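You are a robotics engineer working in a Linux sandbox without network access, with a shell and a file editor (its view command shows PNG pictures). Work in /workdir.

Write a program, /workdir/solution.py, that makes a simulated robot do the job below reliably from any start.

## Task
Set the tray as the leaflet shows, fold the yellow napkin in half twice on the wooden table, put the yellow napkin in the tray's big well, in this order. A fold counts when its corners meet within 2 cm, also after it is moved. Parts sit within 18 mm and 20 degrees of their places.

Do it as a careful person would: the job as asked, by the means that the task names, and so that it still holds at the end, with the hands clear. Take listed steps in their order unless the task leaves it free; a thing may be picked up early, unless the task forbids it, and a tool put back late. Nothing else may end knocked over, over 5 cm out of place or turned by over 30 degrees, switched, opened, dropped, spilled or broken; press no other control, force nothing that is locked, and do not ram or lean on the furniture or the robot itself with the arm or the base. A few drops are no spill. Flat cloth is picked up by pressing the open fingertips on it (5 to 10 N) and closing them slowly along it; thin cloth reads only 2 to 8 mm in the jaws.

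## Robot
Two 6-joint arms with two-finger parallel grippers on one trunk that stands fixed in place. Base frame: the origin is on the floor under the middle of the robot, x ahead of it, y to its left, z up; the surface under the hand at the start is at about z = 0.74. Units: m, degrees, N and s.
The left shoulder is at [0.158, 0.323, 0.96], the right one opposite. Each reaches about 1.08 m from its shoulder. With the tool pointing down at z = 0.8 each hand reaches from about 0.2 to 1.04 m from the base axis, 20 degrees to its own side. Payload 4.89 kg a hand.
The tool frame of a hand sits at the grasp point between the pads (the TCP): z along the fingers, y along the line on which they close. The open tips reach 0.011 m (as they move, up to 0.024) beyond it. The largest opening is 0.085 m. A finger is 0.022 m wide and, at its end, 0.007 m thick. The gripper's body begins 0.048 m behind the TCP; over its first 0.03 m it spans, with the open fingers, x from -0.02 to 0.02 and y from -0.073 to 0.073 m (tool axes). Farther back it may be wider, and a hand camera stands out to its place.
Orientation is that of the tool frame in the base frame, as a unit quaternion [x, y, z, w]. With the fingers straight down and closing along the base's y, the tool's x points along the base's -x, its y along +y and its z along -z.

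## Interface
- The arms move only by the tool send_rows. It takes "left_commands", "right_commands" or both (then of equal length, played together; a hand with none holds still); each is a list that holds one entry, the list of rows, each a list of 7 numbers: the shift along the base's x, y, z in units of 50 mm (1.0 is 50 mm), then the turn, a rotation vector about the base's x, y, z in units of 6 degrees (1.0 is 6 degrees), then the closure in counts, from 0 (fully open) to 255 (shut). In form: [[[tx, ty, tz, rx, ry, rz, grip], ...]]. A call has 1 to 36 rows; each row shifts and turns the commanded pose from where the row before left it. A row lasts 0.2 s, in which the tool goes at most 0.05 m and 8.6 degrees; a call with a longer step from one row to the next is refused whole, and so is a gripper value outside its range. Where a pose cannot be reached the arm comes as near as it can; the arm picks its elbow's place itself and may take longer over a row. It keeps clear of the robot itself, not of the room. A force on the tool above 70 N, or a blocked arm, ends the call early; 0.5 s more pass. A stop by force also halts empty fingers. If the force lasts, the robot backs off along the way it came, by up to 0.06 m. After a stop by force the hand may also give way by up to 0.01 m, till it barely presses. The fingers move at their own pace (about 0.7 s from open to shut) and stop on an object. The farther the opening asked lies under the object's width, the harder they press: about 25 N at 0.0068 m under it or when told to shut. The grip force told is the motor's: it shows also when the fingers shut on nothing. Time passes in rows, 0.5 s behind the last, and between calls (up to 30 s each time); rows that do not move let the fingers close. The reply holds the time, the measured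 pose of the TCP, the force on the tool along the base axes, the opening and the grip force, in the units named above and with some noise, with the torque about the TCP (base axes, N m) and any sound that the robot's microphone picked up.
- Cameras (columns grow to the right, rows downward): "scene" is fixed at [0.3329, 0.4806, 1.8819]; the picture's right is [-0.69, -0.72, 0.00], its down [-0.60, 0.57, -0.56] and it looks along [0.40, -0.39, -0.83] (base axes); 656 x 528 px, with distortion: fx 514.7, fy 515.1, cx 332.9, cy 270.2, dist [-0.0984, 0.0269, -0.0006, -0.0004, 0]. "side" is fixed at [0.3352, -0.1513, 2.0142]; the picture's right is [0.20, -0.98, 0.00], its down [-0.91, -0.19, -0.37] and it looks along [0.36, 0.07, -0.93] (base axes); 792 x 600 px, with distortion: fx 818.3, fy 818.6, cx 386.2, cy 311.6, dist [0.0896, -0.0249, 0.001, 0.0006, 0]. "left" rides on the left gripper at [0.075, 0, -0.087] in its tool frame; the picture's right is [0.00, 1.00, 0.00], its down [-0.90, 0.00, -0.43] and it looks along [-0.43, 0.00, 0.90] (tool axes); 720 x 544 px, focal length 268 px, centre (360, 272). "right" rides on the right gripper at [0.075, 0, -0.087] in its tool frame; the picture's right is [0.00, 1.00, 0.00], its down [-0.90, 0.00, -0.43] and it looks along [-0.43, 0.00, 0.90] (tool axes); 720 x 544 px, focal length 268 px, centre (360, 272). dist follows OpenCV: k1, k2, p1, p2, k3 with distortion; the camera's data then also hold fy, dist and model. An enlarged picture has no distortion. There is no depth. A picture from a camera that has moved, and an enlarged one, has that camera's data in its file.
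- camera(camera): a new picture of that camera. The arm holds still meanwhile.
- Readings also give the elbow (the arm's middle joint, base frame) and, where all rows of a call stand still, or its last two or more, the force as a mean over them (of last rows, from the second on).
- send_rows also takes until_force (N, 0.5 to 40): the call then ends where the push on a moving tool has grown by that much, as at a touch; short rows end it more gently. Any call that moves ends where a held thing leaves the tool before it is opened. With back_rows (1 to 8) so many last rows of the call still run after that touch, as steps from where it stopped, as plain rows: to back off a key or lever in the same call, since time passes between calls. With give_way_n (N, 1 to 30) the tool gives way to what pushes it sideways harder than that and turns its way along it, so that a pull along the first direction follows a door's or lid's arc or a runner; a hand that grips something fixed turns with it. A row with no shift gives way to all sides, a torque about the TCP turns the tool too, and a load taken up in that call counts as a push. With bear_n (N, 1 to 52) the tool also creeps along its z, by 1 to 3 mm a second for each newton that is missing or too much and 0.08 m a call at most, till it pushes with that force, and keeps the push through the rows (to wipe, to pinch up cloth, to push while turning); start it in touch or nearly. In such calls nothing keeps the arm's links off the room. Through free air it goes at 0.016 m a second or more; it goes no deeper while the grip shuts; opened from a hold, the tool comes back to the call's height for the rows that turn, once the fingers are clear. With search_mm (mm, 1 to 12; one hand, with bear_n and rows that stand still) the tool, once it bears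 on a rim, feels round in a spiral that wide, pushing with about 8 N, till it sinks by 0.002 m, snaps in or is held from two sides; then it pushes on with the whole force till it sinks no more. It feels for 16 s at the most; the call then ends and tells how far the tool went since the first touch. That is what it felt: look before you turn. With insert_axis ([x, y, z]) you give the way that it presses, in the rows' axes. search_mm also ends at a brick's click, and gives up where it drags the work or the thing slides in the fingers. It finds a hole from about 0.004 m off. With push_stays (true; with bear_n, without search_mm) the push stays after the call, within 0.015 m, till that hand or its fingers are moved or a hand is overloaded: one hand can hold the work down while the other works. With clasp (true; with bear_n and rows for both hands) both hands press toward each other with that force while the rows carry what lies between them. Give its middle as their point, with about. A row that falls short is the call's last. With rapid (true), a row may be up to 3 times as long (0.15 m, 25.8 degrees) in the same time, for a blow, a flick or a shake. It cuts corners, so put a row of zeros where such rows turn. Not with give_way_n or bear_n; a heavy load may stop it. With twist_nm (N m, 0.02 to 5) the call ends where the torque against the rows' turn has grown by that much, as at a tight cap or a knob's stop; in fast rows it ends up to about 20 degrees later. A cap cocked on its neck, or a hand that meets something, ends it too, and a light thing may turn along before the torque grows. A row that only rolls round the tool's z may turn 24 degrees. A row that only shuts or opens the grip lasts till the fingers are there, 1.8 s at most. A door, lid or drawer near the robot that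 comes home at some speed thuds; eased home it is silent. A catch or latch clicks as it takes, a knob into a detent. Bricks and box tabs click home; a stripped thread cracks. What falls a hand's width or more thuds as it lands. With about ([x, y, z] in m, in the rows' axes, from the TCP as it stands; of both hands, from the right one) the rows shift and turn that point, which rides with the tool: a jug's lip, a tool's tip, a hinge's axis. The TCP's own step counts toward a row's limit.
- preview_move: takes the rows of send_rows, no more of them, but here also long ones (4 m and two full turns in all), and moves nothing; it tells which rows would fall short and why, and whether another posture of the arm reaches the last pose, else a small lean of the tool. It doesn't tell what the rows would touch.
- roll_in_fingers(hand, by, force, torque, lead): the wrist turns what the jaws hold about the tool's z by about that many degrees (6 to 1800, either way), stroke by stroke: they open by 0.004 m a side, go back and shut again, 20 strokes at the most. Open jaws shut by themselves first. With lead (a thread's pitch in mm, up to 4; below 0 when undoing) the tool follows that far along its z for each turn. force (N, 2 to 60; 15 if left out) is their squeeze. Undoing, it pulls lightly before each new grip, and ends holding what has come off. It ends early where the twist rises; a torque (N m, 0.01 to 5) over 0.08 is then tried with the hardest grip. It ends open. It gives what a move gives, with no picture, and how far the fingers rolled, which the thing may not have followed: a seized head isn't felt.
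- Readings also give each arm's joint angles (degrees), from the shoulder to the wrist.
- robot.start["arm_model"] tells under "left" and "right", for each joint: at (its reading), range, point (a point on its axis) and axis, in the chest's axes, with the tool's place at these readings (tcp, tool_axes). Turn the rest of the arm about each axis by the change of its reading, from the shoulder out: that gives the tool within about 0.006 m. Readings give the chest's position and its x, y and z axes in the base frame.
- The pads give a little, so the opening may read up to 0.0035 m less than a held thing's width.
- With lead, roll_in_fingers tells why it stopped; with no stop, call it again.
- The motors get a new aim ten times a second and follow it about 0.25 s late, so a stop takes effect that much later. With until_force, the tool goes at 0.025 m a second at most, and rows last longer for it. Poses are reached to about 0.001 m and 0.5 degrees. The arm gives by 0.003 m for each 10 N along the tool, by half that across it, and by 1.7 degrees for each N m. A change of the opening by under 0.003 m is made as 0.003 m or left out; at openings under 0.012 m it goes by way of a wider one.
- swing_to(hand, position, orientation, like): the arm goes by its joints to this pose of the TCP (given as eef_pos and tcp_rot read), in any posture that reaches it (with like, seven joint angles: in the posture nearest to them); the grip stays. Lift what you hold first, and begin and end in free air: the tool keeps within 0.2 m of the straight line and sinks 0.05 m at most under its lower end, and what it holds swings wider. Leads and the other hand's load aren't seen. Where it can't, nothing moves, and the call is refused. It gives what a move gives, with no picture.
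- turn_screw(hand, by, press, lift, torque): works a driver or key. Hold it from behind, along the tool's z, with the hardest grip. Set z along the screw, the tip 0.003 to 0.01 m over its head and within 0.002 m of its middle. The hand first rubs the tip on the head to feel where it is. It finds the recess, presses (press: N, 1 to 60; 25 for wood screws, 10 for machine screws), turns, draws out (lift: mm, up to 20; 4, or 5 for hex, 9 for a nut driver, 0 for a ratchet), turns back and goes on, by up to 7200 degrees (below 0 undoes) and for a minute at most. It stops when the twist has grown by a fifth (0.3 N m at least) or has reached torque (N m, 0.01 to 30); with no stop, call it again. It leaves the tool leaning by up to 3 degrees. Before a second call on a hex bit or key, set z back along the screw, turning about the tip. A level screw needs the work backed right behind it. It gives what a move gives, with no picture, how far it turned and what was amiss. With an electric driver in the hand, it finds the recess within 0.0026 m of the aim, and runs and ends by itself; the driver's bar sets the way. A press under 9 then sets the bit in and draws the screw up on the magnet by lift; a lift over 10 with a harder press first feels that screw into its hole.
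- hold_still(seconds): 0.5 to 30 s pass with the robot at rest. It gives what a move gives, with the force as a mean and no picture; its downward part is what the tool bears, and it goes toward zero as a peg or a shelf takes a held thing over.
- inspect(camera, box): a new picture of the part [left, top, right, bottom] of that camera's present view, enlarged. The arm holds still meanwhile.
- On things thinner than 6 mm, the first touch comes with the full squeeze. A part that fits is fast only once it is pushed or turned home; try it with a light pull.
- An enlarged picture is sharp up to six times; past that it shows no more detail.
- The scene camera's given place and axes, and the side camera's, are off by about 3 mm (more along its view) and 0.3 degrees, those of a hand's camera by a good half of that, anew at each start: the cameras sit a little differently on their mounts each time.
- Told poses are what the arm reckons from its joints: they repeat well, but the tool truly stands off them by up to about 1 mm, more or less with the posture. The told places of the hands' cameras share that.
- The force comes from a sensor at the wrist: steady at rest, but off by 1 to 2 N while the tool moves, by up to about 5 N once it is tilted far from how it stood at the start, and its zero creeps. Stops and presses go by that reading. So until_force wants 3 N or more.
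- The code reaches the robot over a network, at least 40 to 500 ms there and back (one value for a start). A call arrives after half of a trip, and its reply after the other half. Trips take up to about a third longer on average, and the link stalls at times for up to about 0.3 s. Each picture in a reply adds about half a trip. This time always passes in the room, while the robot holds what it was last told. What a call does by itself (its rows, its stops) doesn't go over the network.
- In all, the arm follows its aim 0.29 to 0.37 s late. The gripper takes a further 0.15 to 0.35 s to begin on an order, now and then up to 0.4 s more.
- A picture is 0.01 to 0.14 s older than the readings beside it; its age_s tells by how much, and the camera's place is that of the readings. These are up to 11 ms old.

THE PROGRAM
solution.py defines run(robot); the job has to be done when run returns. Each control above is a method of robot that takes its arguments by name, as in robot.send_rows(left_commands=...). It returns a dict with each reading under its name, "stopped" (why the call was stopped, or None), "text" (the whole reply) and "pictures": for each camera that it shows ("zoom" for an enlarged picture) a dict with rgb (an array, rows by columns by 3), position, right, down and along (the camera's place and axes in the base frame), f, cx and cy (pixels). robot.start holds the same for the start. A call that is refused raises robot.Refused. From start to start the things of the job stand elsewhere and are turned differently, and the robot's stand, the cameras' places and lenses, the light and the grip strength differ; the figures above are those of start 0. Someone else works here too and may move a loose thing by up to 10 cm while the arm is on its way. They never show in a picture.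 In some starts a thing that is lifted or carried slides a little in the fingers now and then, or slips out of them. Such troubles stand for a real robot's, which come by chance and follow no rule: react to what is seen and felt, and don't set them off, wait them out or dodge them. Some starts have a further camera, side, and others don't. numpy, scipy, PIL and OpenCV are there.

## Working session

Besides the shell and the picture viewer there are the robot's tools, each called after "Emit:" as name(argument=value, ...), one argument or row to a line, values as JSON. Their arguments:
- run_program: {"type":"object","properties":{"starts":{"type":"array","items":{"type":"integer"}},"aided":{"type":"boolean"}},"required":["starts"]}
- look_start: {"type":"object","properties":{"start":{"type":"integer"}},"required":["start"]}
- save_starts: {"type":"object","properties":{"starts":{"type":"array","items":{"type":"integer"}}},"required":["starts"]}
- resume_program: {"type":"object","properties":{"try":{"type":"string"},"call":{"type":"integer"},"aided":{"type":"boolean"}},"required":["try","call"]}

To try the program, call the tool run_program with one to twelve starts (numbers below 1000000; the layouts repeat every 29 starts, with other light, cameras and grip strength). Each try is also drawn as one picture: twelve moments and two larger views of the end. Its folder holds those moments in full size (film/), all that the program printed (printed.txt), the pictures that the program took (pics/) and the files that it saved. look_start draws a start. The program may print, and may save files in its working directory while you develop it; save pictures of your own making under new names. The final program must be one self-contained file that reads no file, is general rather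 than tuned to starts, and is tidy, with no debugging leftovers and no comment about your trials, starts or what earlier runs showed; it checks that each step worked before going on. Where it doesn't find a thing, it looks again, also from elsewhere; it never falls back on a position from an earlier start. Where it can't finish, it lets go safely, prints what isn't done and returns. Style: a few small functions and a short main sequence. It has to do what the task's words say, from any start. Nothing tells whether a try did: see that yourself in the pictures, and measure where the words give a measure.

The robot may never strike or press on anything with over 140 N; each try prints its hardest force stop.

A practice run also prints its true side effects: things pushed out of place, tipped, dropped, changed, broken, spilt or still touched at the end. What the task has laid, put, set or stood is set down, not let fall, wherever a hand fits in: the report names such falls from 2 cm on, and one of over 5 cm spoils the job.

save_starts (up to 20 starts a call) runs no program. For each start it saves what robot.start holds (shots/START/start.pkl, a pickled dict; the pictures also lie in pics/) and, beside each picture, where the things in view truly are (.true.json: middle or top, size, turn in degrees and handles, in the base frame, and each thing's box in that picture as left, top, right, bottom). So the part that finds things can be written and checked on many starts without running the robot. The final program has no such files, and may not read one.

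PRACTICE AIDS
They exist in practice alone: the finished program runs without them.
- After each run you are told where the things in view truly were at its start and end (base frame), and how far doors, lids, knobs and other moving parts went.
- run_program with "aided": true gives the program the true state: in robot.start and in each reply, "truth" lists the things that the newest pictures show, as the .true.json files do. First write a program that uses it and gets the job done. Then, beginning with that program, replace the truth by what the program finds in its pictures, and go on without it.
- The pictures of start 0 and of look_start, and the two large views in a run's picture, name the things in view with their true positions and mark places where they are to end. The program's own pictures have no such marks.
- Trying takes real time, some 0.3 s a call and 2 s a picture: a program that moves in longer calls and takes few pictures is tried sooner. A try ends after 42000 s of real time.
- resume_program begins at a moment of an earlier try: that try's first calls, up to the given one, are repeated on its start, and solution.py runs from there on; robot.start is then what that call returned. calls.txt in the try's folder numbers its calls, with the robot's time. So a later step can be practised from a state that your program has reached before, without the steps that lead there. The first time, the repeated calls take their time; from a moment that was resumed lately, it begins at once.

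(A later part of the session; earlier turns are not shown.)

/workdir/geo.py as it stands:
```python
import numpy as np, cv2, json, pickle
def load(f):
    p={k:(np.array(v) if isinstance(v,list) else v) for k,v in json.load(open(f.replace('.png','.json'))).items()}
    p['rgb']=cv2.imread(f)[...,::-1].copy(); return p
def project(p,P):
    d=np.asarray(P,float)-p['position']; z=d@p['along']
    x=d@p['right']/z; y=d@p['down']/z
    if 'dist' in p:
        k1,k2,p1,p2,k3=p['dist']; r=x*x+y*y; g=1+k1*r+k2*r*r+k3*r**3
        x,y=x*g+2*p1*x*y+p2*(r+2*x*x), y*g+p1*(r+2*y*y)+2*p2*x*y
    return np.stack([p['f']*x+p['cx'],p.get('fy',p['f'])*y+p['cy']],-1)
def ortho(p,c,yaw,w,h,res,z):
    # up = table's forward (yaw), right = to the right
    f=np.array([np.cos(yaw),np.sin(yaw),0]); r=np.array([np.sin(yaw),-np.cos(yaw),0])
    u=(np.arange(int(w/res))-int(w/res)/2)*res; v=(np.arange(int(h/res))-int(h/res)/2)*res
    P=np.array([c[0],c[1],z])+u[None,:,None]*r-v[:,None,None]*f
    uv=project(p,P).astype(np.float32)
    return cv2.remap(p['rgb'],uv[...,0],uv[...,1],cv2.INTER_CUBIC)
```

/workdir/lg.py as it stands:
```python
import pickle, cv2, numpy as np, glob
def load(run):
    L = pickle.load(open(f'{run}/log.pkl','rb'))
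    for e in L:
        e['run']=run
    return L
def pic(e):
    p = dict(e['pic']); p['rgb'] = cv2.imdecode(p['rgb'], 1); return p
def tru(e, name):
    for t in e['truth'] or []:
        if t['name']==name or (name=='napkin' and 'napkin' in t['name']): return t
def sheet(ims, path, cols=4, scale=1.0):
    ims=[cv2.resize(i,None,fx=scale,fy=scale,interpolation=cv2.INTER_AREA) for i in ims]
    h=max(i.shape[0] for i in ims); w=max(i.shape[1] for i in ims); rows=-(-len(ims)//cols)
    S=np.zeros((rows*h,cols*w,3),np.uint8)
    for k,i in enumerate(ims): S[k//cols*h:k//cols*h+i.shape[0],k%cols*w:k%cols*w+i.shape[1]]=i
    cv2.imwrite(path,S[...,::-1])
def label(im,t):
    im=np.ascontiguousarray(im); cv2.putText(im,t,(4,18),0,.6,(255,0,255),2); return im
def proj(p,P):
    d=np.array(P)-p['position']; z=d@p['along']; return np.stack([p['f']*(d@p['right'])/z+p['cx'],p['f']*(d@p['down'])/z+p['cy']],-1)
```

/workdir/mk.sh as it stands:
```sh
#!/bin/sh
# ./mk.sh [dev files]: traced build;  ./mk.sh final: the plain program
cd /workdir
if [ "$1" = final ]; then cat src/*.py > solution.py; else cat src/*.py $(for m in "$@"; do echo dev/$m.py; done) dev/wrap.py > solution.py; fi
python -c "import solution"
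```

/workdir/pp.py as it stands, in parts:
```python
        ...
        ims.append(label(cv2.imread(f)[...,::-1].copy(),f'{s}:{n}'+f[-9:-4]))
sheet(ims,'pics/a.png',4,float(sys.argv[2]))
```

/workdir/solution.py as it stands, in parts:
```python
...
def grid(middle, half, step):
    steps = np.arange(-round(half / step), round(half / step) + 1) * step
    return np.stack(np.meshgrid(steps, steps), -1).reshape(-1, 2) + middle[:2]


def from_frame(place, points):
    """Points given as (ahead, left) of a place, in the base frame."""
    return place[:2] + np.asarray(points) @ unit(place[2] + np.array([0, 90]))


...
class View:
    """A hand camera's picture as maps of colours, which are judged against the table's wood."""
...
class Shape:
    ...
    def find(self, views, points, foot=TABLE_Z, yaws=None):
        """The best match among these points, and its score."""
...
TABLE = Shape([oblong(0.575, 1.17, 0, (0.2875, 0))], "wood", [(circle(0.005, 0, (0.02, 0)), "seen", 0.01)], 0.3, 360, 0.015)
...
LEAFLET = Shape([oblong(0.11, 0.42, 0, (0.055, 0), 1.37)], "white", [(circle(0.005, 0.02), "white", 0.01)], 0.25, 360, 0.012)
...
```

```bash
cd /workdir; ./mk.sh final; cp -r src src_048; cp solution.py final_048.py; md5sum solution.py; grep -c "SPY\|pickle\|truth" solution.py; diff final_041.py solution.py | grep -c '^[<>]'
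```

```text
584a416007cebae17831e50d8085609f  solution.py
0
70
```

Emit:
run_program(
  starts=[25,26,27,28,310],
)

```text
start 25: the program ran to its end; ended at 645 s after 277 calls; force stops 0; side effects: none; picture: runs/048_start25/film.png
truly, at the start (base frame, m): small saucer middle [0.955, 0.272, 0.745], turned 126.0 degrees; small pudding glass middle [0.864, 0.309, 0.774], turned -91.0 degrees; crumb pot middle [0.669, 0.133, 0.757], turned -116.0 degrees; spoon rest middle [0.788, 0.202, 0.746], turned -92.0 degrees; crumb pot lid middle [0.681, 0.333, 0.753], turned 111.0 degrees; red sundae spoon middle [0.891, 0.139, 0.746], turned 71.0 degrees; yellow napkin middle [0.802, -0.129, 0.756], its own corners [[0.843, -0.084, 0.74], [0.875, -0.172, 0.741], [0.829, -0.235, 0.742], [0.722, -0.039, 0.741]], 31% lying open; wooden table top [0.898, -0.095, 0.74], turned -90.0 degrees; tray's big well top [0.753, -0.42, 0.745], turned -90.0 degrees; serving tray middle [0.825, -0.42, 0.749], turned -90.0 degrees
truly, at the end (base frame, m): small saucer middle [0.956, -0.373, 0.749], turned 82.0 degrees; small pudding glass middle [0.957, -0.373, 0.783], turned -135.0 degrees; crumb pot middle [0.954, -0.472, 0.762], turned -131.0 degrees; spoon rest middle [0.895, -0.423, 0.751], turned -90.0 degrees; crumb pot lid middle [0.954, -0.472, 0.787], turned 65.0 degrees; red sundae spoon middle [0.895, -0.442, 0.76], turned -90.0 degrees; yellow napkin middle [0.755, -0.427, 0.748], its own corners [[0.677, -0.356, 0.747], [0.683, -0.346, 0.747], [0.679, -0.348, 0.746], [0.683, -0.36, 0.75]], 25% lying open; wooden table top [0.898, -0.095, 0.74], turned -90.0 degrees; tray's big well top [0.753, -0.42, 0.745], turned -90.0 degrees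; serving tray middle [0.825, -0.42, 0.749], turned -90.0 degrees; tray leaflet middle [1.074, -0.035, 0.873], turned -96.0 degrees
The tray is set and the folded napkin lies in its big well.

start 26: the program ran to its end; ended at 595 s after 307 calls; force stops 0; side effects: none; picture: runs/048_start26/film.png
truly, at the start (base frame, m): small saucer middle [0.712, 0.384, 0.745], turned -14.0 degrees; small pudding glass middle [0.757, 0.284, 0.774], turned 157.0 degrees; crumb pot middle [0.834, 0.188, 0.757], turned -45.0 degrees; spoon rest middle [0.944, 0.185, 0.746], turned 3.0 degrees; crumb pot lid middle [0.932, 0.288, 0.753], turned 49.0 degrees; red sundae spoon middle [0.899, 0.455, 0.746], turned 100.0 degrees; yellow napkin middle [0.741, -0.006, 0.755], its own corners [[0.778, 0.028, 0.741], [0.82, -0.047, 0.753], [0.751, -0.118, 0.741], [0.629, 0.084, 0.742]], 37% lying open; wooden table top [0.897, 0.005, 0.74], turned -90.0 degrees; tray's big well top [0.753, -0.32, 0.745], turned -90.0 degrees; serving tray middle [0.825, -0.32, 0.749], turned -90.0 degrees
truly, at the end (base frame, m): small saucer middle [0.955, -0.273, 0.749], turned -59.0 degrees; small pudding glass middle [0.955, -0.274, 0.783], turned 127.0 degrees; crumb pot middle [0.959, -0.37, 0.762], turned -76.0 degrees; spoon rest middle [0.892, -0.321, 0.751], turned 90.0 degrees; crumb pot lid middle [0.958, -0.37, 0.787], turned 4.0 degrees; red sundae spoon middle [0.892, -0.336, 0.76], turned -90.0 degrees; yellow napkin middle [0.754, -0.316, 0.75], its own corners [[0.684, -0.238, 0.752], [0.693, -0.241, 0.746], [0.684, -0.251, 0.749], [0.68, -0.246, 0.746]], 26% lying open; wooden table top [0.897, 0.005, 0.74], turned -90.0 degrees; tray's big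 well top [0.753, -0.32, 0.745], turned -90.0 degrees; serving tray middle [0.825, -0.32, 0.749], turned -90.0 degrees; tray leaflet middle [1.089, 0.075, 0.873], turned -90.0 degrees
The tray is set and the folded napkin lies in its big well.

start 27: the program ran to its end; ended at 653 s after 285 calls; force stops 0; side effects: none; picture: runs/048_start27/film.png
truly, at the start (base frame, m): small saucer middle [0.92, 0.182, 0.745], turned 128.0 degrees; small pudding glass middle [0.807, 0.149, 0.774], turned 91.0 degrees; crumb pot middle [0.666, 0.259, 0.757], turned 141.0 degrees; spoon rest middle [0.827, 0.055, 0.746], turned -165.0 degrees; crumb pot lid middle [0.687, 0.165, 0.753], turned -93.0 degrees; red sundae spoon middle [0.861, 0.284, 0.746], turned -4.0 degrees; yellow napkin middle [0.741, -0.1, 0.755], its own corners [[0.78, -0.072, 0.741], [0.814, -0.149, 0.762], [0.764, -0.231, 0.741], [0.619, -0.013, 0.741]], 38% lying open; wooden table top [0.897, -0.095, 0.74], turned -90.0 degrees; tray's big well top [0.753, -0.42, 0.745], turned -90.0 degrees; serving tray middle [0.825, -0.42, 0.749], turned -90.0 degrees
truly, at the end (base frame, m): small saucer middle [0.947, -0.368, 0.749], turned 83.0 degrees; small pudding glass middle [0.945, -0.368, 0.785], turned 62.0 degrees; crumb pot middle [0.954, -0.47, 0.762], turned 74.0 degrees; spoon rest middle [0.89, -0.419, 0.751], turned 90.0 degrees; crumb pot lid middle [0.953, -0.47, 0.787], turned -139.0 degrees; red sundae spoon middle [0.886, -0.438, 0.762], turned -90.0 degrees; yellow napkin middle [0.752, -0.42, 0.75], its own corners [[0.68, -0.35, 0.747], [0.687, -0.342, 0.747], [0.682, -0.343, 0.746], [0.688, -0.351, 0.752]], 25% lying open; wooden table top [0.897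, -0.095, 0.74], turned -90.0 degrees; tray's big well top [0.753, -0.42, 0.745], turned -90.0 degrees; serving tray middle [0.825, -0.42, 0.749], turned -90.0 degrees; tray leaflet middle [1.078, -0.064, 0.873], turned -91.0 degrees
The tray is set and the folded napkin lies in its big well.

start 28: the program ran to its end; ended at 29 s after 15 calls; force stops 0; side effects: none; picture: runs/048_start28/film.png
truly, at the start (base frame, m): small saucer middle [0.925, 0.157, 0.745], turned 49.0 degrees; small pudding glass middle [0.72, 0.448, 0.774], turned 54.0 degrees; crumb pot middle [0.732, 0.306, 0.757], turned 23.0 degrees; spoon rest middle [0.893, 0.368, 0.746], turned -68.0 degrees; crumb pot lid middle [0.777, 0.171, 0.753], turned -19.0 degrees; red sundae spoon middle [0.877, 0.277, 0.746], turned -6.0 degrees; yellow napkin middle [0.743, -0.026, 0.756], its own corners [[0.78, 0.013, 0.741], [0.813, -0.073, 0.741], [0.736, -0.098, 0.741], [0.638, 0.078, 0.741]], 36% lying open; wooden table top [0.897, 0.005, 0.74], turned -90.0 degrees; tray's big well top [0.753, -0.32, 0.745], turned -90.0 degrees; serving tray middle [0.825, -0.32, 0.749], turned -90.0 degrees
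truly, at the end (base frame, m): small saucer middle [0.925, 0.157, 0.745], turned 49.0 degrees; small pudding glass middle [0.72, 0.448, 0.774], turned 54.0 degrees; crumb pot middle [0.732, 0.306, 0.757], turned 23.0 degrees; spoon rest middle [0.893, 0.368, 0.746], turned -68.0 degrees; crumb pot lid middle [0.777, 0.171, 0.753], turned -19.0 degrees; red sundae spoon middle [0.877, 0.277, 0.746], turned -6.0 degrees; yellow napkin middle [0.743, -0.026, 0.756], its own corners [[0.78, 0.013, 0.741], [0.813, -0.073, 0.741], [0.736, -0.098, 0.741], [0.638, 0.078, 0.741]], 36% lying open; wooden table top [0.897, 0.005, 0.74], turned -90.0 degrees; tray's big well top [0.753, -0.32, 0.745], turned -90.0 degrees; serving tray middle [0.825, -0.32, 0.749], turned -90.0 degrees; tray leaflet middle [1.096, 0.099, 0.873], turned -90.0 degrees
Stopped, as the table or the leaflet was not found. Not done: find the things; set the tray; fold the napkin twice and put it in the big well; see that the tray is still set

start 310: the program ran to its end; ended at 32 s after 15 calls; force stops 0; side effects: none; picture: runs/048_start310/film.png
truly, at the start (base frame, m): small saucer middle [0.928, 0.177, 0.745], turned 124.0 degrees; small pudding glass middle [0.737, 0.242, 0.774], turned -53.0 degrees; crumb pot middle [0.706, 0.418, 0.757], turned -157.0 degrees; spoon rest middle [0.831, 0.215, 0.746], turned -112.0 degrees; crumb pot lid middle [0.85, 0.442, 0.753], turned -176.0 degrees; red sundae spoon middle [0.999, 0.377, 0.746], turned -103.0 degrees; yellow napkin middle [0.803, -0.031, 0.756], its own corners [[0.829, -0.002, 0.741], [0.876, -0.059, 0.748], [0.774, -0.124, 0.74], [0.748, 0.07, 0.741]], 31% lying open; wooden table top [0.898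, 0.005, 0.74], turned -90.0 degrees; tray's big well top [0.753, -0.32, 0.745], turned -90.0 degrees
truly, at the end (base frame, m): small saucer middle [0.928, 0.177, 0.745], turned 124.0 degrees; small pudding glass middle [0.737, 0.242, 0.774], turned -53.0 degrees; crumb pot middle [0.706, 0.418, 0.757], turned -157.0 degrees; spoon rest middle [0.831, 0.215, 0.746], turned -112.0 degrees; crumb pot lid middle [0.85, 0.442, 0.753], turned -176.0 degrees; red sundae spoon middle [0.999, 0.377, 0.746], turned -103.0 degrees; yellow napkin middle [0.803, -0.031, 0.756], its own corners [[0.829, -0.002, 0.741], [0.876, -0.059, 0.748], [0.774, -0.124, 0.74], [0.748, 0.07, 0.741]], 31% lying open; wooden table top [0.898, 0.005, 0.74], turned -90.0 degrees; tray's big well top [0.753, -0.32, 0.745], turned -90.0 degrees; serving tray middle [0.825, -0.32, 0.749], turned -90.0 degrees; tray leaflet middle [1.089, 0.075, 0.873], turned -90.0 degrees
Stopped, as the table or the leaflet was not found. Not done: find the things; set the tray; fold the napkin twice and put it in the big well; see that the tray is still set
```

```bash
cd /workdir; ls runs/048_start28/pics runs/048_start310/pics | grep png | tr '\n' ' '; python - <<'E'
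import glob,cv2,numpy as np
from lg import *
from solution import *
import geo
ims=[]
for s in (28,310):
    fs=sorted(f for f in glob.glob(f'runs/048_start{s}/pics/*.png') if '/000_' not in f)[-5:]
    V=[View(geo.load(f)) for f in fs]
    tray=np.array([.825,-.32,0.]); yaws=tray[2]+np.arange(-20,21,4)
    for k in (3,4,5):
        t=TABLE.find(V[:k],from_frame(tray,grid(np.array([-0.25,0.3]),0.21,0.015)),yaws=yaws[3:-3]); l=LEAFLET.find(V[:k],from_frame(tray,grid(np.array([0.2,0.35]),0.3,0.015)),yaws=yaws)
        print(s,k,np.round(t[0],3),round(t[1],2),np.round(l[0],3) if l[0] is not None else None,round(l[1],2))
    for f,v in list(zip(fs,V))[1:3]:
        ims.append(label(geo.load(f)['rgb'],f'{s} '+f[-13:-4])); ims.append(np.uint8(255*np.stack([v.maps['wood'],v.maps['white'],v.maps['white']],-1)))
sheet(ims,'pics/a.png',4,0.6)
E
```

```text
000_left.png 000_right.png 000_scene.png 000_side.png 001_right.png 005_right.png 009_left.png 011_left.png 015_right.png 019_left.png 000_left.png 000_right.png 000_scene.png 000_side.png 001_right.png 005_right.png 009_left.png 011_left.png 015_right.png 019_left.png 28 3 [ 0.608 -0.006  0.436] 0.17 [0.997 0.119 0.442] 0.39
28 4 [ 0.598 -0.002  0.098] 0.26 [0.997 0.1   0.442] 0.41
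28 5 [ 0.598 -0.002  0.098] 0.21 [0.997 0.119 0.442] 0.37
310 3 [ 0.609 -0.004  0.327] 0.24 [0.992 0.08  0.   ] 0.44
310 4 [ 0.609 -0.001  0.327] 0.26 [0.993 0.079 0.   ] 0.47
310 5 [ 0.6    0.014 -0.654] 0.28 [0.992 0.078 0.   ] 0.47
```

View /workdir/pics/a.png

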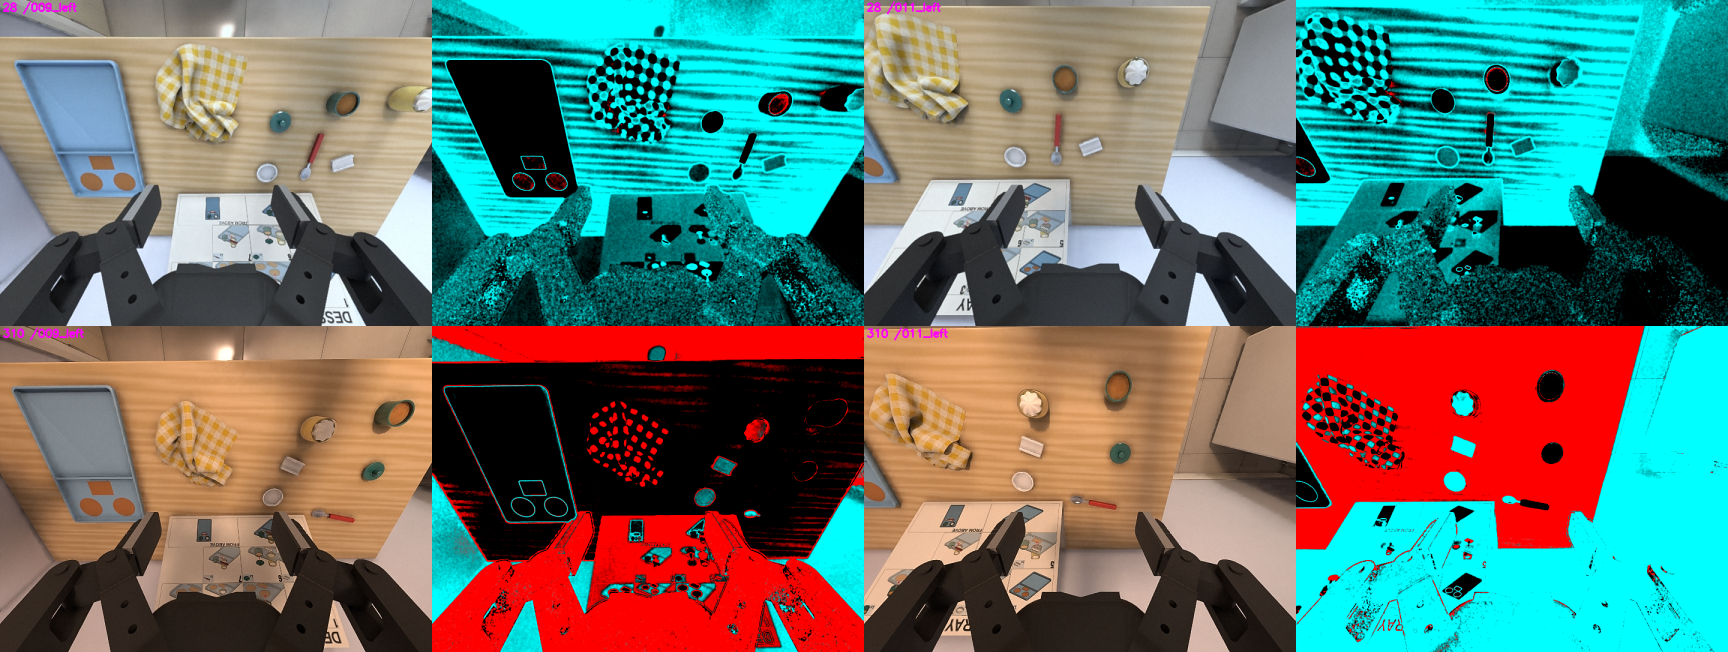

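```bash
cd /workdir && wc -l src/*.py && cat src/2_sight.py
```

```text
  213 src/1_arms.py
  199 src/2_sight.py
  187 src/3_room.py
  325 src/4_tray.py
  401 src/5_napkin.py
   18 src/6_main.py
 1343 total


# ---------------------------------------------------------------- sight

class View:
    """A hand camera's picture as maps of colours, which are judged against the table's wood."""

    def __init__(self, picture):
        self.place = np.array(picture["position"])
        self.axes = np.array([picture["right"], picture["down"], picture["along"]])
        self.focal, self.centre = picture["f"], np.array([picture["cx"], picture["cy"]])
        log = np.log(cv2.GaussianBlur(picture["rgb"].astype(np.float32), (0, 0), 0.7) + 4)
        red, yellow, light = log[..., 0] - log[..., 1], log[..., 1] - log[..., 2], log[..., 1]
        wood = np.array([0.23, 0.36, 5.0])
        for spread in (0.12, 0.08, 0.06, 0.05, 0.05):
            like = (np.hypot(1.5 * (red - wood[0]), yellow - wood[1]) < spread) & (light > 4.2)
            if like.sum() > 500:
                wood = np.median([red[like], yellow[like], light[like]], axis=1)
        red, yellow, light = red - wood[0], yellow - wood[1], light - wood[2]
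        fingers = (light < -0.75) & (np.hypot(red + 0.15, yellow + 0.27) < 0.2)
        fingers[:295] = False
        cloth = ramp(yellow - 2.5 * red, 0.02, 0.11) * ramp(red, -0.25, -0.2) * ramp(yellow, -0.33, -0.27)
        cloth = np.where(log[..., 0] > np.log(254), ramp(abs(yellow), 0.1, 0.18), cloth)
        self.maps = maps = {
            "seen": 1.0 - cv2.dilate(fingers.astype(np.uint8), np.ones((7, 7))),
            "wood": ramp(np.hypot(1.5 * red, yellow), 0.16, 0.1),
            "white": ramp(yellow, -0.08, -0.18) * ramp(red, -0.3, -0.22) * ramp(red, 0.03, -0.04),
            "yellow": ramp(yellow - 2 * red, 0.06, 0.16) * ramp(red, -0.22, -0.15) * ramp(yellow, -0.1, 0.0),
            "green": ramp(red, -0.15, -0.28) * ramp(yellow - red, 0.0, 0.1),
            "orange": ramp(red, 0.08, 0.16) * ramp(yellow, 0.03, 0.13),
            "red": ramp(red - yellow, 0.25, 0.5),
            "blue": ramp(red, -0.16, -0.26) * ramp(yellow, -0.22, -0.34),
            "cloth": ramp(cv2.GaussianBlur(cloth, (0, 0), 1.2), 0.25, 0.6),
            "checks": ramp(yellow, 0.3, 0.45) * ramp(red, 0.2, 0.15)}
        maps["plain"] = 1 - maps["yellow"]
        maps["crumbs"] = np.maximum(maps["green"], maps["orange"])
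        creases = cv2.GaussianBlur(cv2.morphologyEx(light, cv2.MORPH_BLACKHAT, np.ones((7, 7))), (0, 0), 1.5)
        maps["smooth"] = ramp(cv2.dilate(creases, np.ones((3, 3))), 0.06, 0.04)

    def at(self, colour, points):
        """The colour's share (0 to 1) where these points of the room show; 0 outside the picture."""
        rays = (points - self.place) @ self.axes.T
        pixels = rays[..., :2] / np.maximum(rays[..., 2:], 1e-3) * self.focal + self.centre
        return map_coordinates(self.maps[colour], [pixels[..., 1], pixels[..., 0]], order=1)

    def cast(self, xy, height, foot=TABLE_Z):
        """Where a point this high over the level foot seems to lie on that level."""
        return self.place[:2] + (xy - self.place[:2]) * (self.place[2] - foot) / (self.place[2] - foot - height)


def circle(radius, z, middle=(0.0, 0.0)):
    """An outline: rows of x, y, z and the outward normal."""
    normals = unit(np.arange(28) * 360 / 28)
    return np.c_[lifted(radius * normals + middle, z), normals]


def tilted_circle(radius, z, tilt):
    outline = circle(radius, z)
    outline[:, [0, 2]] = [0, z] + outline[:, :1] * unit(tilt)
    return outline


def oblong(length, width, z, middle=(0.0, 0.0), slope=0.0):
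    rows = []
    for side, (out, span) in enumerate([(length, width), (width, length)] * 2):
        for along in np.linspace(-0.42, 0.42, max(4, round(20 * span / (length + width)))):
            x, y = unit(90 * side) * out / 2 + unit(90 * side + 90) * span * along
            rows.append([x + middle[0], y + middle[1], z + slope * (x + length / 2), *unit(90 * side)])
    return np.array(rows)


@dataclass
class Shape:
    """How a thing looks: outlines at some heights, their colour, and spots with the least share of a colour."""
    outlines: list
    colour: str
    marks: list
    good: float
    period: int = 0
    blur: float = 0.005

    def _score(self, view, places, foot, margin):
        """How well the thing would match the view at each place, from 0 to 1."""
        turn = np.exp(1j * np.radians(places[:, 2:]))

        def turned(xy):
            points = (xy[:, 0] + 1j * xy[:, 1]) * turn
            return np.stack([points.real, points.imag], -1)

        normals = turned(self.outlines[0][:, 3:])
        casts = np.array([view.cast(turned(o) + places[:, None, :2], o[:, 2:3], foot) for o in self.outlines])
        edge = np.take_along_axis(casts, (casts * normals).sum(-1).argmax(0)[None, ..., None], 0)[0]
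        inner, outer = lifted(edge - margin * normals, foot), lifted(edge + margin * normals, foot)
        seen = view.at("seen", inner) * view.at("seen", outer)
        contrast = (view.at(self.colour, inner) - view.at(self.colour, outer)) * seen
        score = contrast.sum(1) / np.maximum(seen.sum(1), 0.5 * seen.shape[1])
        for spots, colour, share in self.marks:
            spots = lifted(turned(spots) + places[:, None, :2], foot + spots[:, 2])
            seen = view.at("seen", spots)
            found = ((view.at(colour, spots) * seen).sum(1) + 0.5 * share) / (seen.sum(1) + 0.5)
            score *= 0.2 + 0.8 * ramp(found, max(0.0, share - 0.3), share)
        return score

    def score(self, views, places, foot, margin):
        chunks = np.array_split(places, 1 + len(places) // 3000)
        return np.concatenate([np.mean([self._score(view, chunk, foot, margin) for view in views], 0) for chunk in chunks])

    def refine(self, views, place, foot=TABLE_Z):
        """The best match near this place, and its score."""
        pixel = norm(views[0].place - [*place[:2], foot]) / views[0].focal
        swing = np.degrees(1 / norm(self.outlines[0][:, :2]).max()) * (np.arange(-2, 3) if self.period else np.zeros(1))
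        for step in self.blur * np.array([0.6, 0.3, 0.15]):
            places = np.concatenate([lifted(grid(place, 3 * step, step), place[2] + step * turn) for turn in swing])
            scores = self.score(views, places, foot, max(step, 0.3 * self.blur, 1.5 * pixel))
            place = places[scores > scores.max() - 0.004].mean(0)
        return place, scores.max()

    def find(self, views, points, foot=TABLE_Z, yaws=None):
        """The best match among these points, and its score."""
        spots, colour, _ = self.marks[0]
        points = points[np.max([view.at(colour, lifted(points, foot + spots[0, 2])) for view in views], 0) > 0.5]
        if not len(points):
            return None, 0.0
        yaws = np.arange(0.0, max(self.period, 1), 10) if yaws is None else yaws
        places = np.concatenate([lifted(points, yaw) for yaw in yaws])
        order = np.argsort(-self.score(views, places, foot, self.blur))
        return max((self.refine(views, places[k], foot) for k in order[:3]), key=lambda match: match[1])


@dataclass
class Part:
    """A part of the set as it lies: its look (and another for close, slanting views), its size, and how the fingers take it."""
    shape: Shape
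    radius: float
    height: float
    width: float
    opening: float
    tips: float
    turns: tuple = tuple(range(0, 360, 15))
    ahead: float = 0.0
    close: Shape = None


TRAY = Shape([oblong(0.36, 0.22, 0.012)], "blue", [(circle(0.03, 0), "blue", 0.3)], 0.5, 180, 0.012)
MATS = Shape([np.r_[oblong(0.043, 0.063, 0, (0.067, 0)), circle(0.032, 0, (0.13, 0.05)), circle(0.032, 0, (0.13, -0.05))]],
             "orange", [], 0.2, 360)
TABLE = Shape([oblong(0.575, 1.17, 0, (0.2875, 0))], "wood", [(circle(0.005, 0, (0.02, 0)), "seen", 0.01)], 0.3, 360, 0.015)
EDGE = Shape([np.array([[0, left, 0, -1, 0] for left in np.linspace(-0.25, 0.25, 51)])], "wood", [], 0.4, 360, 0.006)
LEAFLET = Shape([oblong(0.11, 0.42, 0, (0.055, 0), 1.37)], "white", [(circle(0.005, 0.02), "white", 0.01)], 0.25, 360, 0.012)
CORNER = Shape([np.array([row for step in np.linspace(0.004, 0.05, 10) for row in ([step, 0, 0.001, 0, -1], [0, step, 0.001, -1, 0])])],
               "cloth", [(circle(0.006, 0.001, (0.014, 0.014)), "cloth", 0.7)], 0.6, 360, 0.008)
PARTS = {
    "glass": Part(Shape([circle(0.021, 0.058)], "white",
                        [(circle(0.012, 0.058), "white", 0.8), (circle(0.025, 0.04), "yellow", 0.2)], 0.5, 0, 0.008),
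                  0.028, 0.068, 0.056, 0.08, 0.016),
    "saucer": Part(Shape([circle(0.03, 0.008), circle(0.028, 0.002)], "white",
                         [(circle(0.015, 0.005), "white", 0.8), (circle(0.024, 0.007), "white", 0.85),
                          (circle(0.033, 0.005), "plain", 0.6)], 0.65),
                   0.03, 0.009, 0.06, 0.08, 0.0015),
    "pot": Part(Shape([circle(0.022, 0.032)], "orange",
                      [(circle(0.008, 0.032), "orange", 0.6), (circle(0.0255, 0.034), "green", 0.3)], 0.55),
                0.027, 0.035, 0.054, 0.078, 0.008,
                close=Shape([circle(0.027, 0.035), circle(0.025, 0.002)], "crumbs",
                            [(circle(0.008, 0.032), "orange", 0.6), (circle(0.025, 0.035), "green", 0.4)], 0.33)),
    "rest": Part(Shape([oblong(0.056, 0.036, 0.012), oblong(0.056, 0.036, 0.002)], "white",
                       [(circle(0.01, 0.007), "white", 0.8), (oblong(0.046, 0.026, 0.009), "white", 0.85),
                        (oblong(0.064, 0.044, 0.007), "plain", 0.6)], 0.65, 180),
                 0.032, 0.013, 0.056, 0.076, 0.003, (90, -90)),
    "lid": Part(Shape([circle(0.027, 0.004)], "green", [(circle(0.012, 0.005), "green", 0.8)], 0.55),
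                0.027, 0.026, 0.015, 0.04, 0.014),
    "spoon": Part(Shape([oblong(0.085, 0.013, 0.011), oblong(0.085, 0.013, 0.002)], "red",
                        [(oblong(0.05, 0.002, 0.008), "red", 0.8), (oblong(0.024, 0.008, 0.005, (0.08, 0)), "white", 0.5)], 0.55, 360),
                  0.012, 0.012, 0.014, 0.034, 0.005, (0, 180), 0.016),
}
# How a part may lie after a fall: the saucer upturned, the rest upturned or on its edge, the lid on its knob.
TOPPLED = {
    "saucer": [Part(Shape(PARTS["saucer"].shape.outlines, "white",
                          [*PARTS["saucer"].shape.marks, (circle(0.0215, 0.008), "smooth", 0.9)], 0.65),
                    0.03, 0.009, 0.06, 0.08, 0.0015)],
    "rest": [Part(Shape(PARTS["rest"].shape.outlines, "white",
                        [*PARTS["rest"].shape.marks, (oblong(0.03, 0.021, 0.012), "smooth", 0.95)], 0.65, 180),
                  0.032, 0.013, 0.056, 0.076, 0.003, (90, -90)),
             Part(Shape([oblong(0.056, 0.013, 0.035), oblong(0.056, 0.013, 0.002)], "white",
                        [(oblong(0.044, 0.004, 0.036), "white", 0.9), (oblong(0.068, 0.026, 0.018), "plain", 0.8)], 0.65, 180),
                  0.029, 0.036, 0.056, 0.076, 0.008, (90, -90))],
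    "lid": [Part(Shape([tilted_circle(0.027, 0.019, 39)], "green", [(tilted_circle(0.012, 0.022, 39), "green", 0.8)], 0.5, 360),
                 0.027, 0.038, 0.054, 0.076, 0.006, (0, 180))],
}
LOOKALIKES = {"saucer": {"glass"}, "rest": {"glass", "saucer"}}
# The leaflet's steps in order: the part, what it stands on, its place on that, and the height of its foot over the tray's floor.
SETTING = {
    "saucer": ("tray", (0.13, 0.05, 0), 0.0),
    "glass": ("saucer", (0, 0, 0), 0.004),
    "pot": ("tray", (0.13, -0.05, 0), 0.0),
    "rest": ("tray", (0.067, 0, 90), 0.0),
    "lid": ("pot", (0, 0, 0), 0.029),
    "spoon": ("rest", (0, 0.01, -90), 0.009),
}
WELL = -0.072
```

```bash
cd /workdir && cat src/3_room.py
```

```text
# ---------------------------------------------------------------- the table and what is on it

class Room:
    """What is known of the table and its things, and the ways of the hands between them."""

    def __init__(self, robot):
        self.arms = Arms(robot)
        self.tray = self.table = self.leaflet = self.napkin = None
        self.parts, self.places, self.feet, self.set_down = dict(PARTS), {}, {}, set()
        self.heap, self.misses = np.zeros((0, 2)), []

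    def spots(self, step, margin=0.0):
        """A grid over the table top."""
        local = grid(np.array([0.2875, 0.0]), 0.585, step)
        return from_frame(self.table, local[(abs(local - [0.2875, 0.0]) < np.array([0.2875, 0.585]) - margin).all(1)])

    def ground(self, points, name=None):
        """The height of the table or the tray at these points, or of what the named part is to stand on."""
        levels = np.where((abs(to_frame(self.tray, points)) < [0.18, 0.11]).all(-1), FLOOR_Z, TABLE_Z)
        if name and SETTING[name][0] in self.set_down:
            support, _, rise = SETTING[name]
            levels = np.where(norm(points - self.places[support][:2]) < 0.022, FLOOR_Z + rise, levels)
        return levels

    def discs_of(self, name):
        """A part as upright discs: x, y, radius and top."""
        steps = np.arange(-0.04, 0.1, 0.015) if name == "spoon" else [0.0]
        return np.array([[*from_frame(self.places[name], [step, 0]), self.parts[name].radius, self.feet[name] + self.parts[name].height]
                         for step in steps])

    def discs(self, but=None):
        return np.concatenate([[[9.0, 9.0, 0.0, 0.0]], *(self.discs_of(name) for name in self.places if name != but)])

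    def from_rims(self, points):
        """How far these points lie from the tray's rim and from the wall of its big well."""
        ahead, left = to_frame(self.tray, points).T
        outside = np.maximum(abs(ahead) - 0.178, abs(left) - 0.108)
        return np.minimum(abs(outside), np.where(outside < 0, abs(ahead - 0.036), 1.0)) - 0.002

    def from_leaflet(self, points):
        ahead, left = to_frame(self.leaflet, points).T
        return np.hypot(np.maximum(0.59 * (points[:, 2] - TABLE_Z) - 0.81 * ahead, 0), np.maximum(abs(left) - 0.21, 0))

    def from_heap(self, points):
        return norm(points[:, None, :2] - self.heap).min(1, initial=1.0) - 0.012

    def free_round(self, points, but=None):
        """How far the bare table, or the bare floor of the tray, reaches round each point."""
        discs = self.discs(but)
        return np.min([(norm(points[:, None] - discs[:, :2]) - discs[:, 2]).min(1), self.from_heap(points),
                       self.from_leaflet(lifted(points, TABLE_Z)), self.from_rims(points),
                       0.02 + (np.array([0.2875, 0.585]) - abs(to_frame(self.table, points) - [0.2875, 0])).min(1)], 0)

    def clearance(self, pose, width, discs):
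        centres, radii = hand_balls(pose, width)
        gaps = np.hypot(np.maximum(norm(centres[:, None, :2] - discs[:, :2]) - discs[:, 2], 0),
                        np.maximum(centres[:, None, 2] - discs[:, 3], 0))
        return (np.minimum(gaps.min(1), self.from_leaflet(centres)) - radii).min()

    def travel(self, hand, goal, opening=None, speed=0.2):
        """Takes a hand to a pose over the things on the table and in front of the leaflet."""
        arms, start = self.arms, self.arms.pose(hand)
        height = max(min(start[2], goal[2]), TABLE_Z + 0.125)
        way = [shifted(pose, max(0.0, height - pose[2])) for pose in (start, goal)]
        if self.leaflet is not None and norm(start[:2] - goal[:2]) > 0.15:
            front = to_frame(self.table, from_frame(self.leaflet, [[0, 0.21], [0, -0.21]]))[:, 0].min() - 0.05
            way[1:1] = [shifted(pose, 0, -max(0.0, to_frame(self.table, pose)[0] - front) * unit(self.table[2])) for pose in way]
        way = [pose for pose, after in zip(way, [*way[1:], goal]) if norm(pose - after) > 0.002] + [goal]
        arms.go({hand: way}, speed, opening)

    def make_way(self, hand):
        """Parks the other hand: the left one near its shoulder, the right one over the tray."""
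        other = HANDS[hand == "left"]
        if other == "left":
            park = np.array([*(self.arms.base["left"] + [0.4, 0.05, 0.08]), 0, 0, 0])
        else:
            park = np.array([*from_frame(self.tray, [-0.15, -0.02]), TABLE_Z + 0.3, self.tray[2], 0, 0])
        if norm(self.arms.pose(other)[:3] - park[:3]) > 0.02:
            self.travel(other, park, OPEN)

    def let_go(self):
        """Sets down on the table whatever the hands still hold, opens them and lifts them clear."""
        arms, ways = self.arms, {}
        shut = [hand for hand in HANDS if arms.opening[hand] == 0]
        if shut:
            arms.jaws(shut, 0.0)
        holding = [hand for hand in shut if arms.width(hand) > 0.0007]
        for hand in holding:
            pose = arms.pose(hand)
            if pose[2] > TABLE_Z + 0.05:
                pose = shifted(pose, 0, max(0.0, 0.1 - to_frame(self.table, pose)[0]) * unit(self.table[2]))
                ways[hand] = [pose, shifted(pose, TABLE_Z + 0.01 - pose[2])]
        if ways:
            arms.move(ways, 0.025, until_force=5)
        for hand in holding:
            arms.jaws([hand], min(OPEN, arms.width(hand) + 0.025))
        for hand in HANDS:
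            pose = arms.pose(hand)
            if pose[2] < TABLE_Z + HOVER:
                back = pose + [*(-0.04 * rotation(pose).apply([0, 0, 1])), 0, 0, 0]
                arms.move({hand: [back, np.array([*back[:2], TABLE_Z + 0.15, back[3], 0, 0])]}, 0.1)

    def nearer_hand(self, xy):
        return min(HANDS, key=lambda hand: norm(xy - self.arms.base[hand][:2]))

    def look(self, xy, height, hand=None, yaw=None):
        """A view of xy, from the nearer hand unless one is named."""
        hand = hand or self.nearer_hand(xy)
        self.make_way(hand)
        self.travel(hand, self.arms.view_pose(hand, xy, height, yaw), OPEN)
        return self.arms.view(hand)

    def find_tray(self):
        """Finds the tray, and which way round it stands."""
        for camera in ("right", "scene", "left", "right", "scene"):
            place, score = TRAY.find([self.arms.view(camera)], grid(self.arms.base["right"] + [0.5, 0, 0], 0.7, 0.015), FLOOR_Z)
            if score < TRAY.good:
                continue
            view = self.look(place[:2], 0.4, "right")
            place, score = TRAY.find([view], grid(place, 0.15, 0.01), FLOOR_Z)
            if score > 0.8:
                matches = [MATS.refine([view], place + [0, 0, half], FLOOR_Z)[1] for half in (0, 180)]
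                if max(matches) > MATS.good:
                    self.tray = place + [0, 0, 180 * np.argmax(matches)]
                    return view
        raise Trouble("the tray was not found")

    def survey(self):
        """Finds the tray, the table, the leaflet, the napkin and the parts."""
        views = [self.find_tray()]
        for aim in ((-0.09, 0.33), (-0.04, 0.66), (-0.15, 0.15), (0.05, 0.45)):
            views.append(self.look(from_frame(self.tray, aim), 0.42, yaw=self.tray[2]))
            if len(views) < 3:
                continue
            yaws = self.tray[2] + np.arange(-20, 21, 4)
            table, sure = TABLE.find(views, from_frame(self.tray, grid(np.array([-0.25, 0.3]), 0.21, 0.015)), yaws=yaws[3:-3])
            leaflet, surer = LEAFLET.find(views, from_frame(self.tray, grid(np.array([0.2, 0.35]), 0.3, 0.015)), yaws=yaws)
            if sure > TABLE.good and surer > LEAFLET.good:
                self.table, self.leaflet = table, leaflet
                self.spot_heap(views[1])
                for name in PARTS:
                    self.spot(name, views, self.spots(0.005))
                return
        raise Trouble("the table or the leaflet was not found")

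    def spot_heap(self, view):
        """Notes where the crumpled napkin lies."""
        points = self.spots(0.004)
        points = points[view.at("checks", lifted(points, TABLE_Z + 0.005)) > 0.5]
        points = points[self.from_leaflet(lifted(points, TABLE_Z)) > 0]
        self.napkin = np.median(points, 0) if len(points) else from_frame(self.table, [0.15, 0])
        if len(points):
            points = points[norm(points - self.napkin) < 0.18]
            self.heap = np.unique(np.round(points / 0.015), axis=0) * 0.015

    def spot(self, name, views, points, toppled=False):
        """Notes at which of these points the views show a part, and how it lies; tells whether they do."""
        matches, points = [], points[self.from_leaflet(lifted(points, TABLE_Z)) > 0]
        levels = self.ground(points, name)
        for view, foot in product(views, np.unique(levels)):
            clear = levels == foot
            for other in LOOKALIKES.get(name, set()) & set(self.places):
                clear &= norm(points - view.cast(self.places[other][:2], 0.8 * PARTS[other].height)) > 0.03
            for part in [PARTS[name], *TOPPLED.get(name, [])] if toppled else [self.parts[name]]:
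                place, score = part.shape.find([view], points[clear], foot)
                if score > part.shape.good:
                    worth = score + 0.03 * len(part.shape.marks) - norm(place[:2] - view.place[:2])
                    matches.append((worth, part, place))
        if matches:
            _, self.parts[name], self.places[name] = max(matches, key=lambda match: match[0])
            self.feet[name] = float(self.ground(self.places[name][:2], name))
        return bool(matches)

    def seek(self, name, last=None):
        """Looks for a part round its last place and then all over the table; a second, closer look has to confirm it."""
        self.set_down.discard(name)
        aims = [] if last is None else [last[:2]]
        aims += [from_frame(self.table, aim) for aim in ((0.15, 0.3), (0.4, 0.4), (0.2, 0), (0.12, 0.5), (0.25, -0.3), (0.3, 0.2))]
        for aim in aims:
            self.places.pop(name, None)
            if self.spot(name, [self.look(aim, 0.36)], self.spots(0.005), True):
                place = self.places.pop(name)
                if self.spot(name, [self.look(place[:2], 0.24)], grid(place, 0.024, 0.003), True):
                    return
        raise Trouble(f"the {name} was not found")
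```

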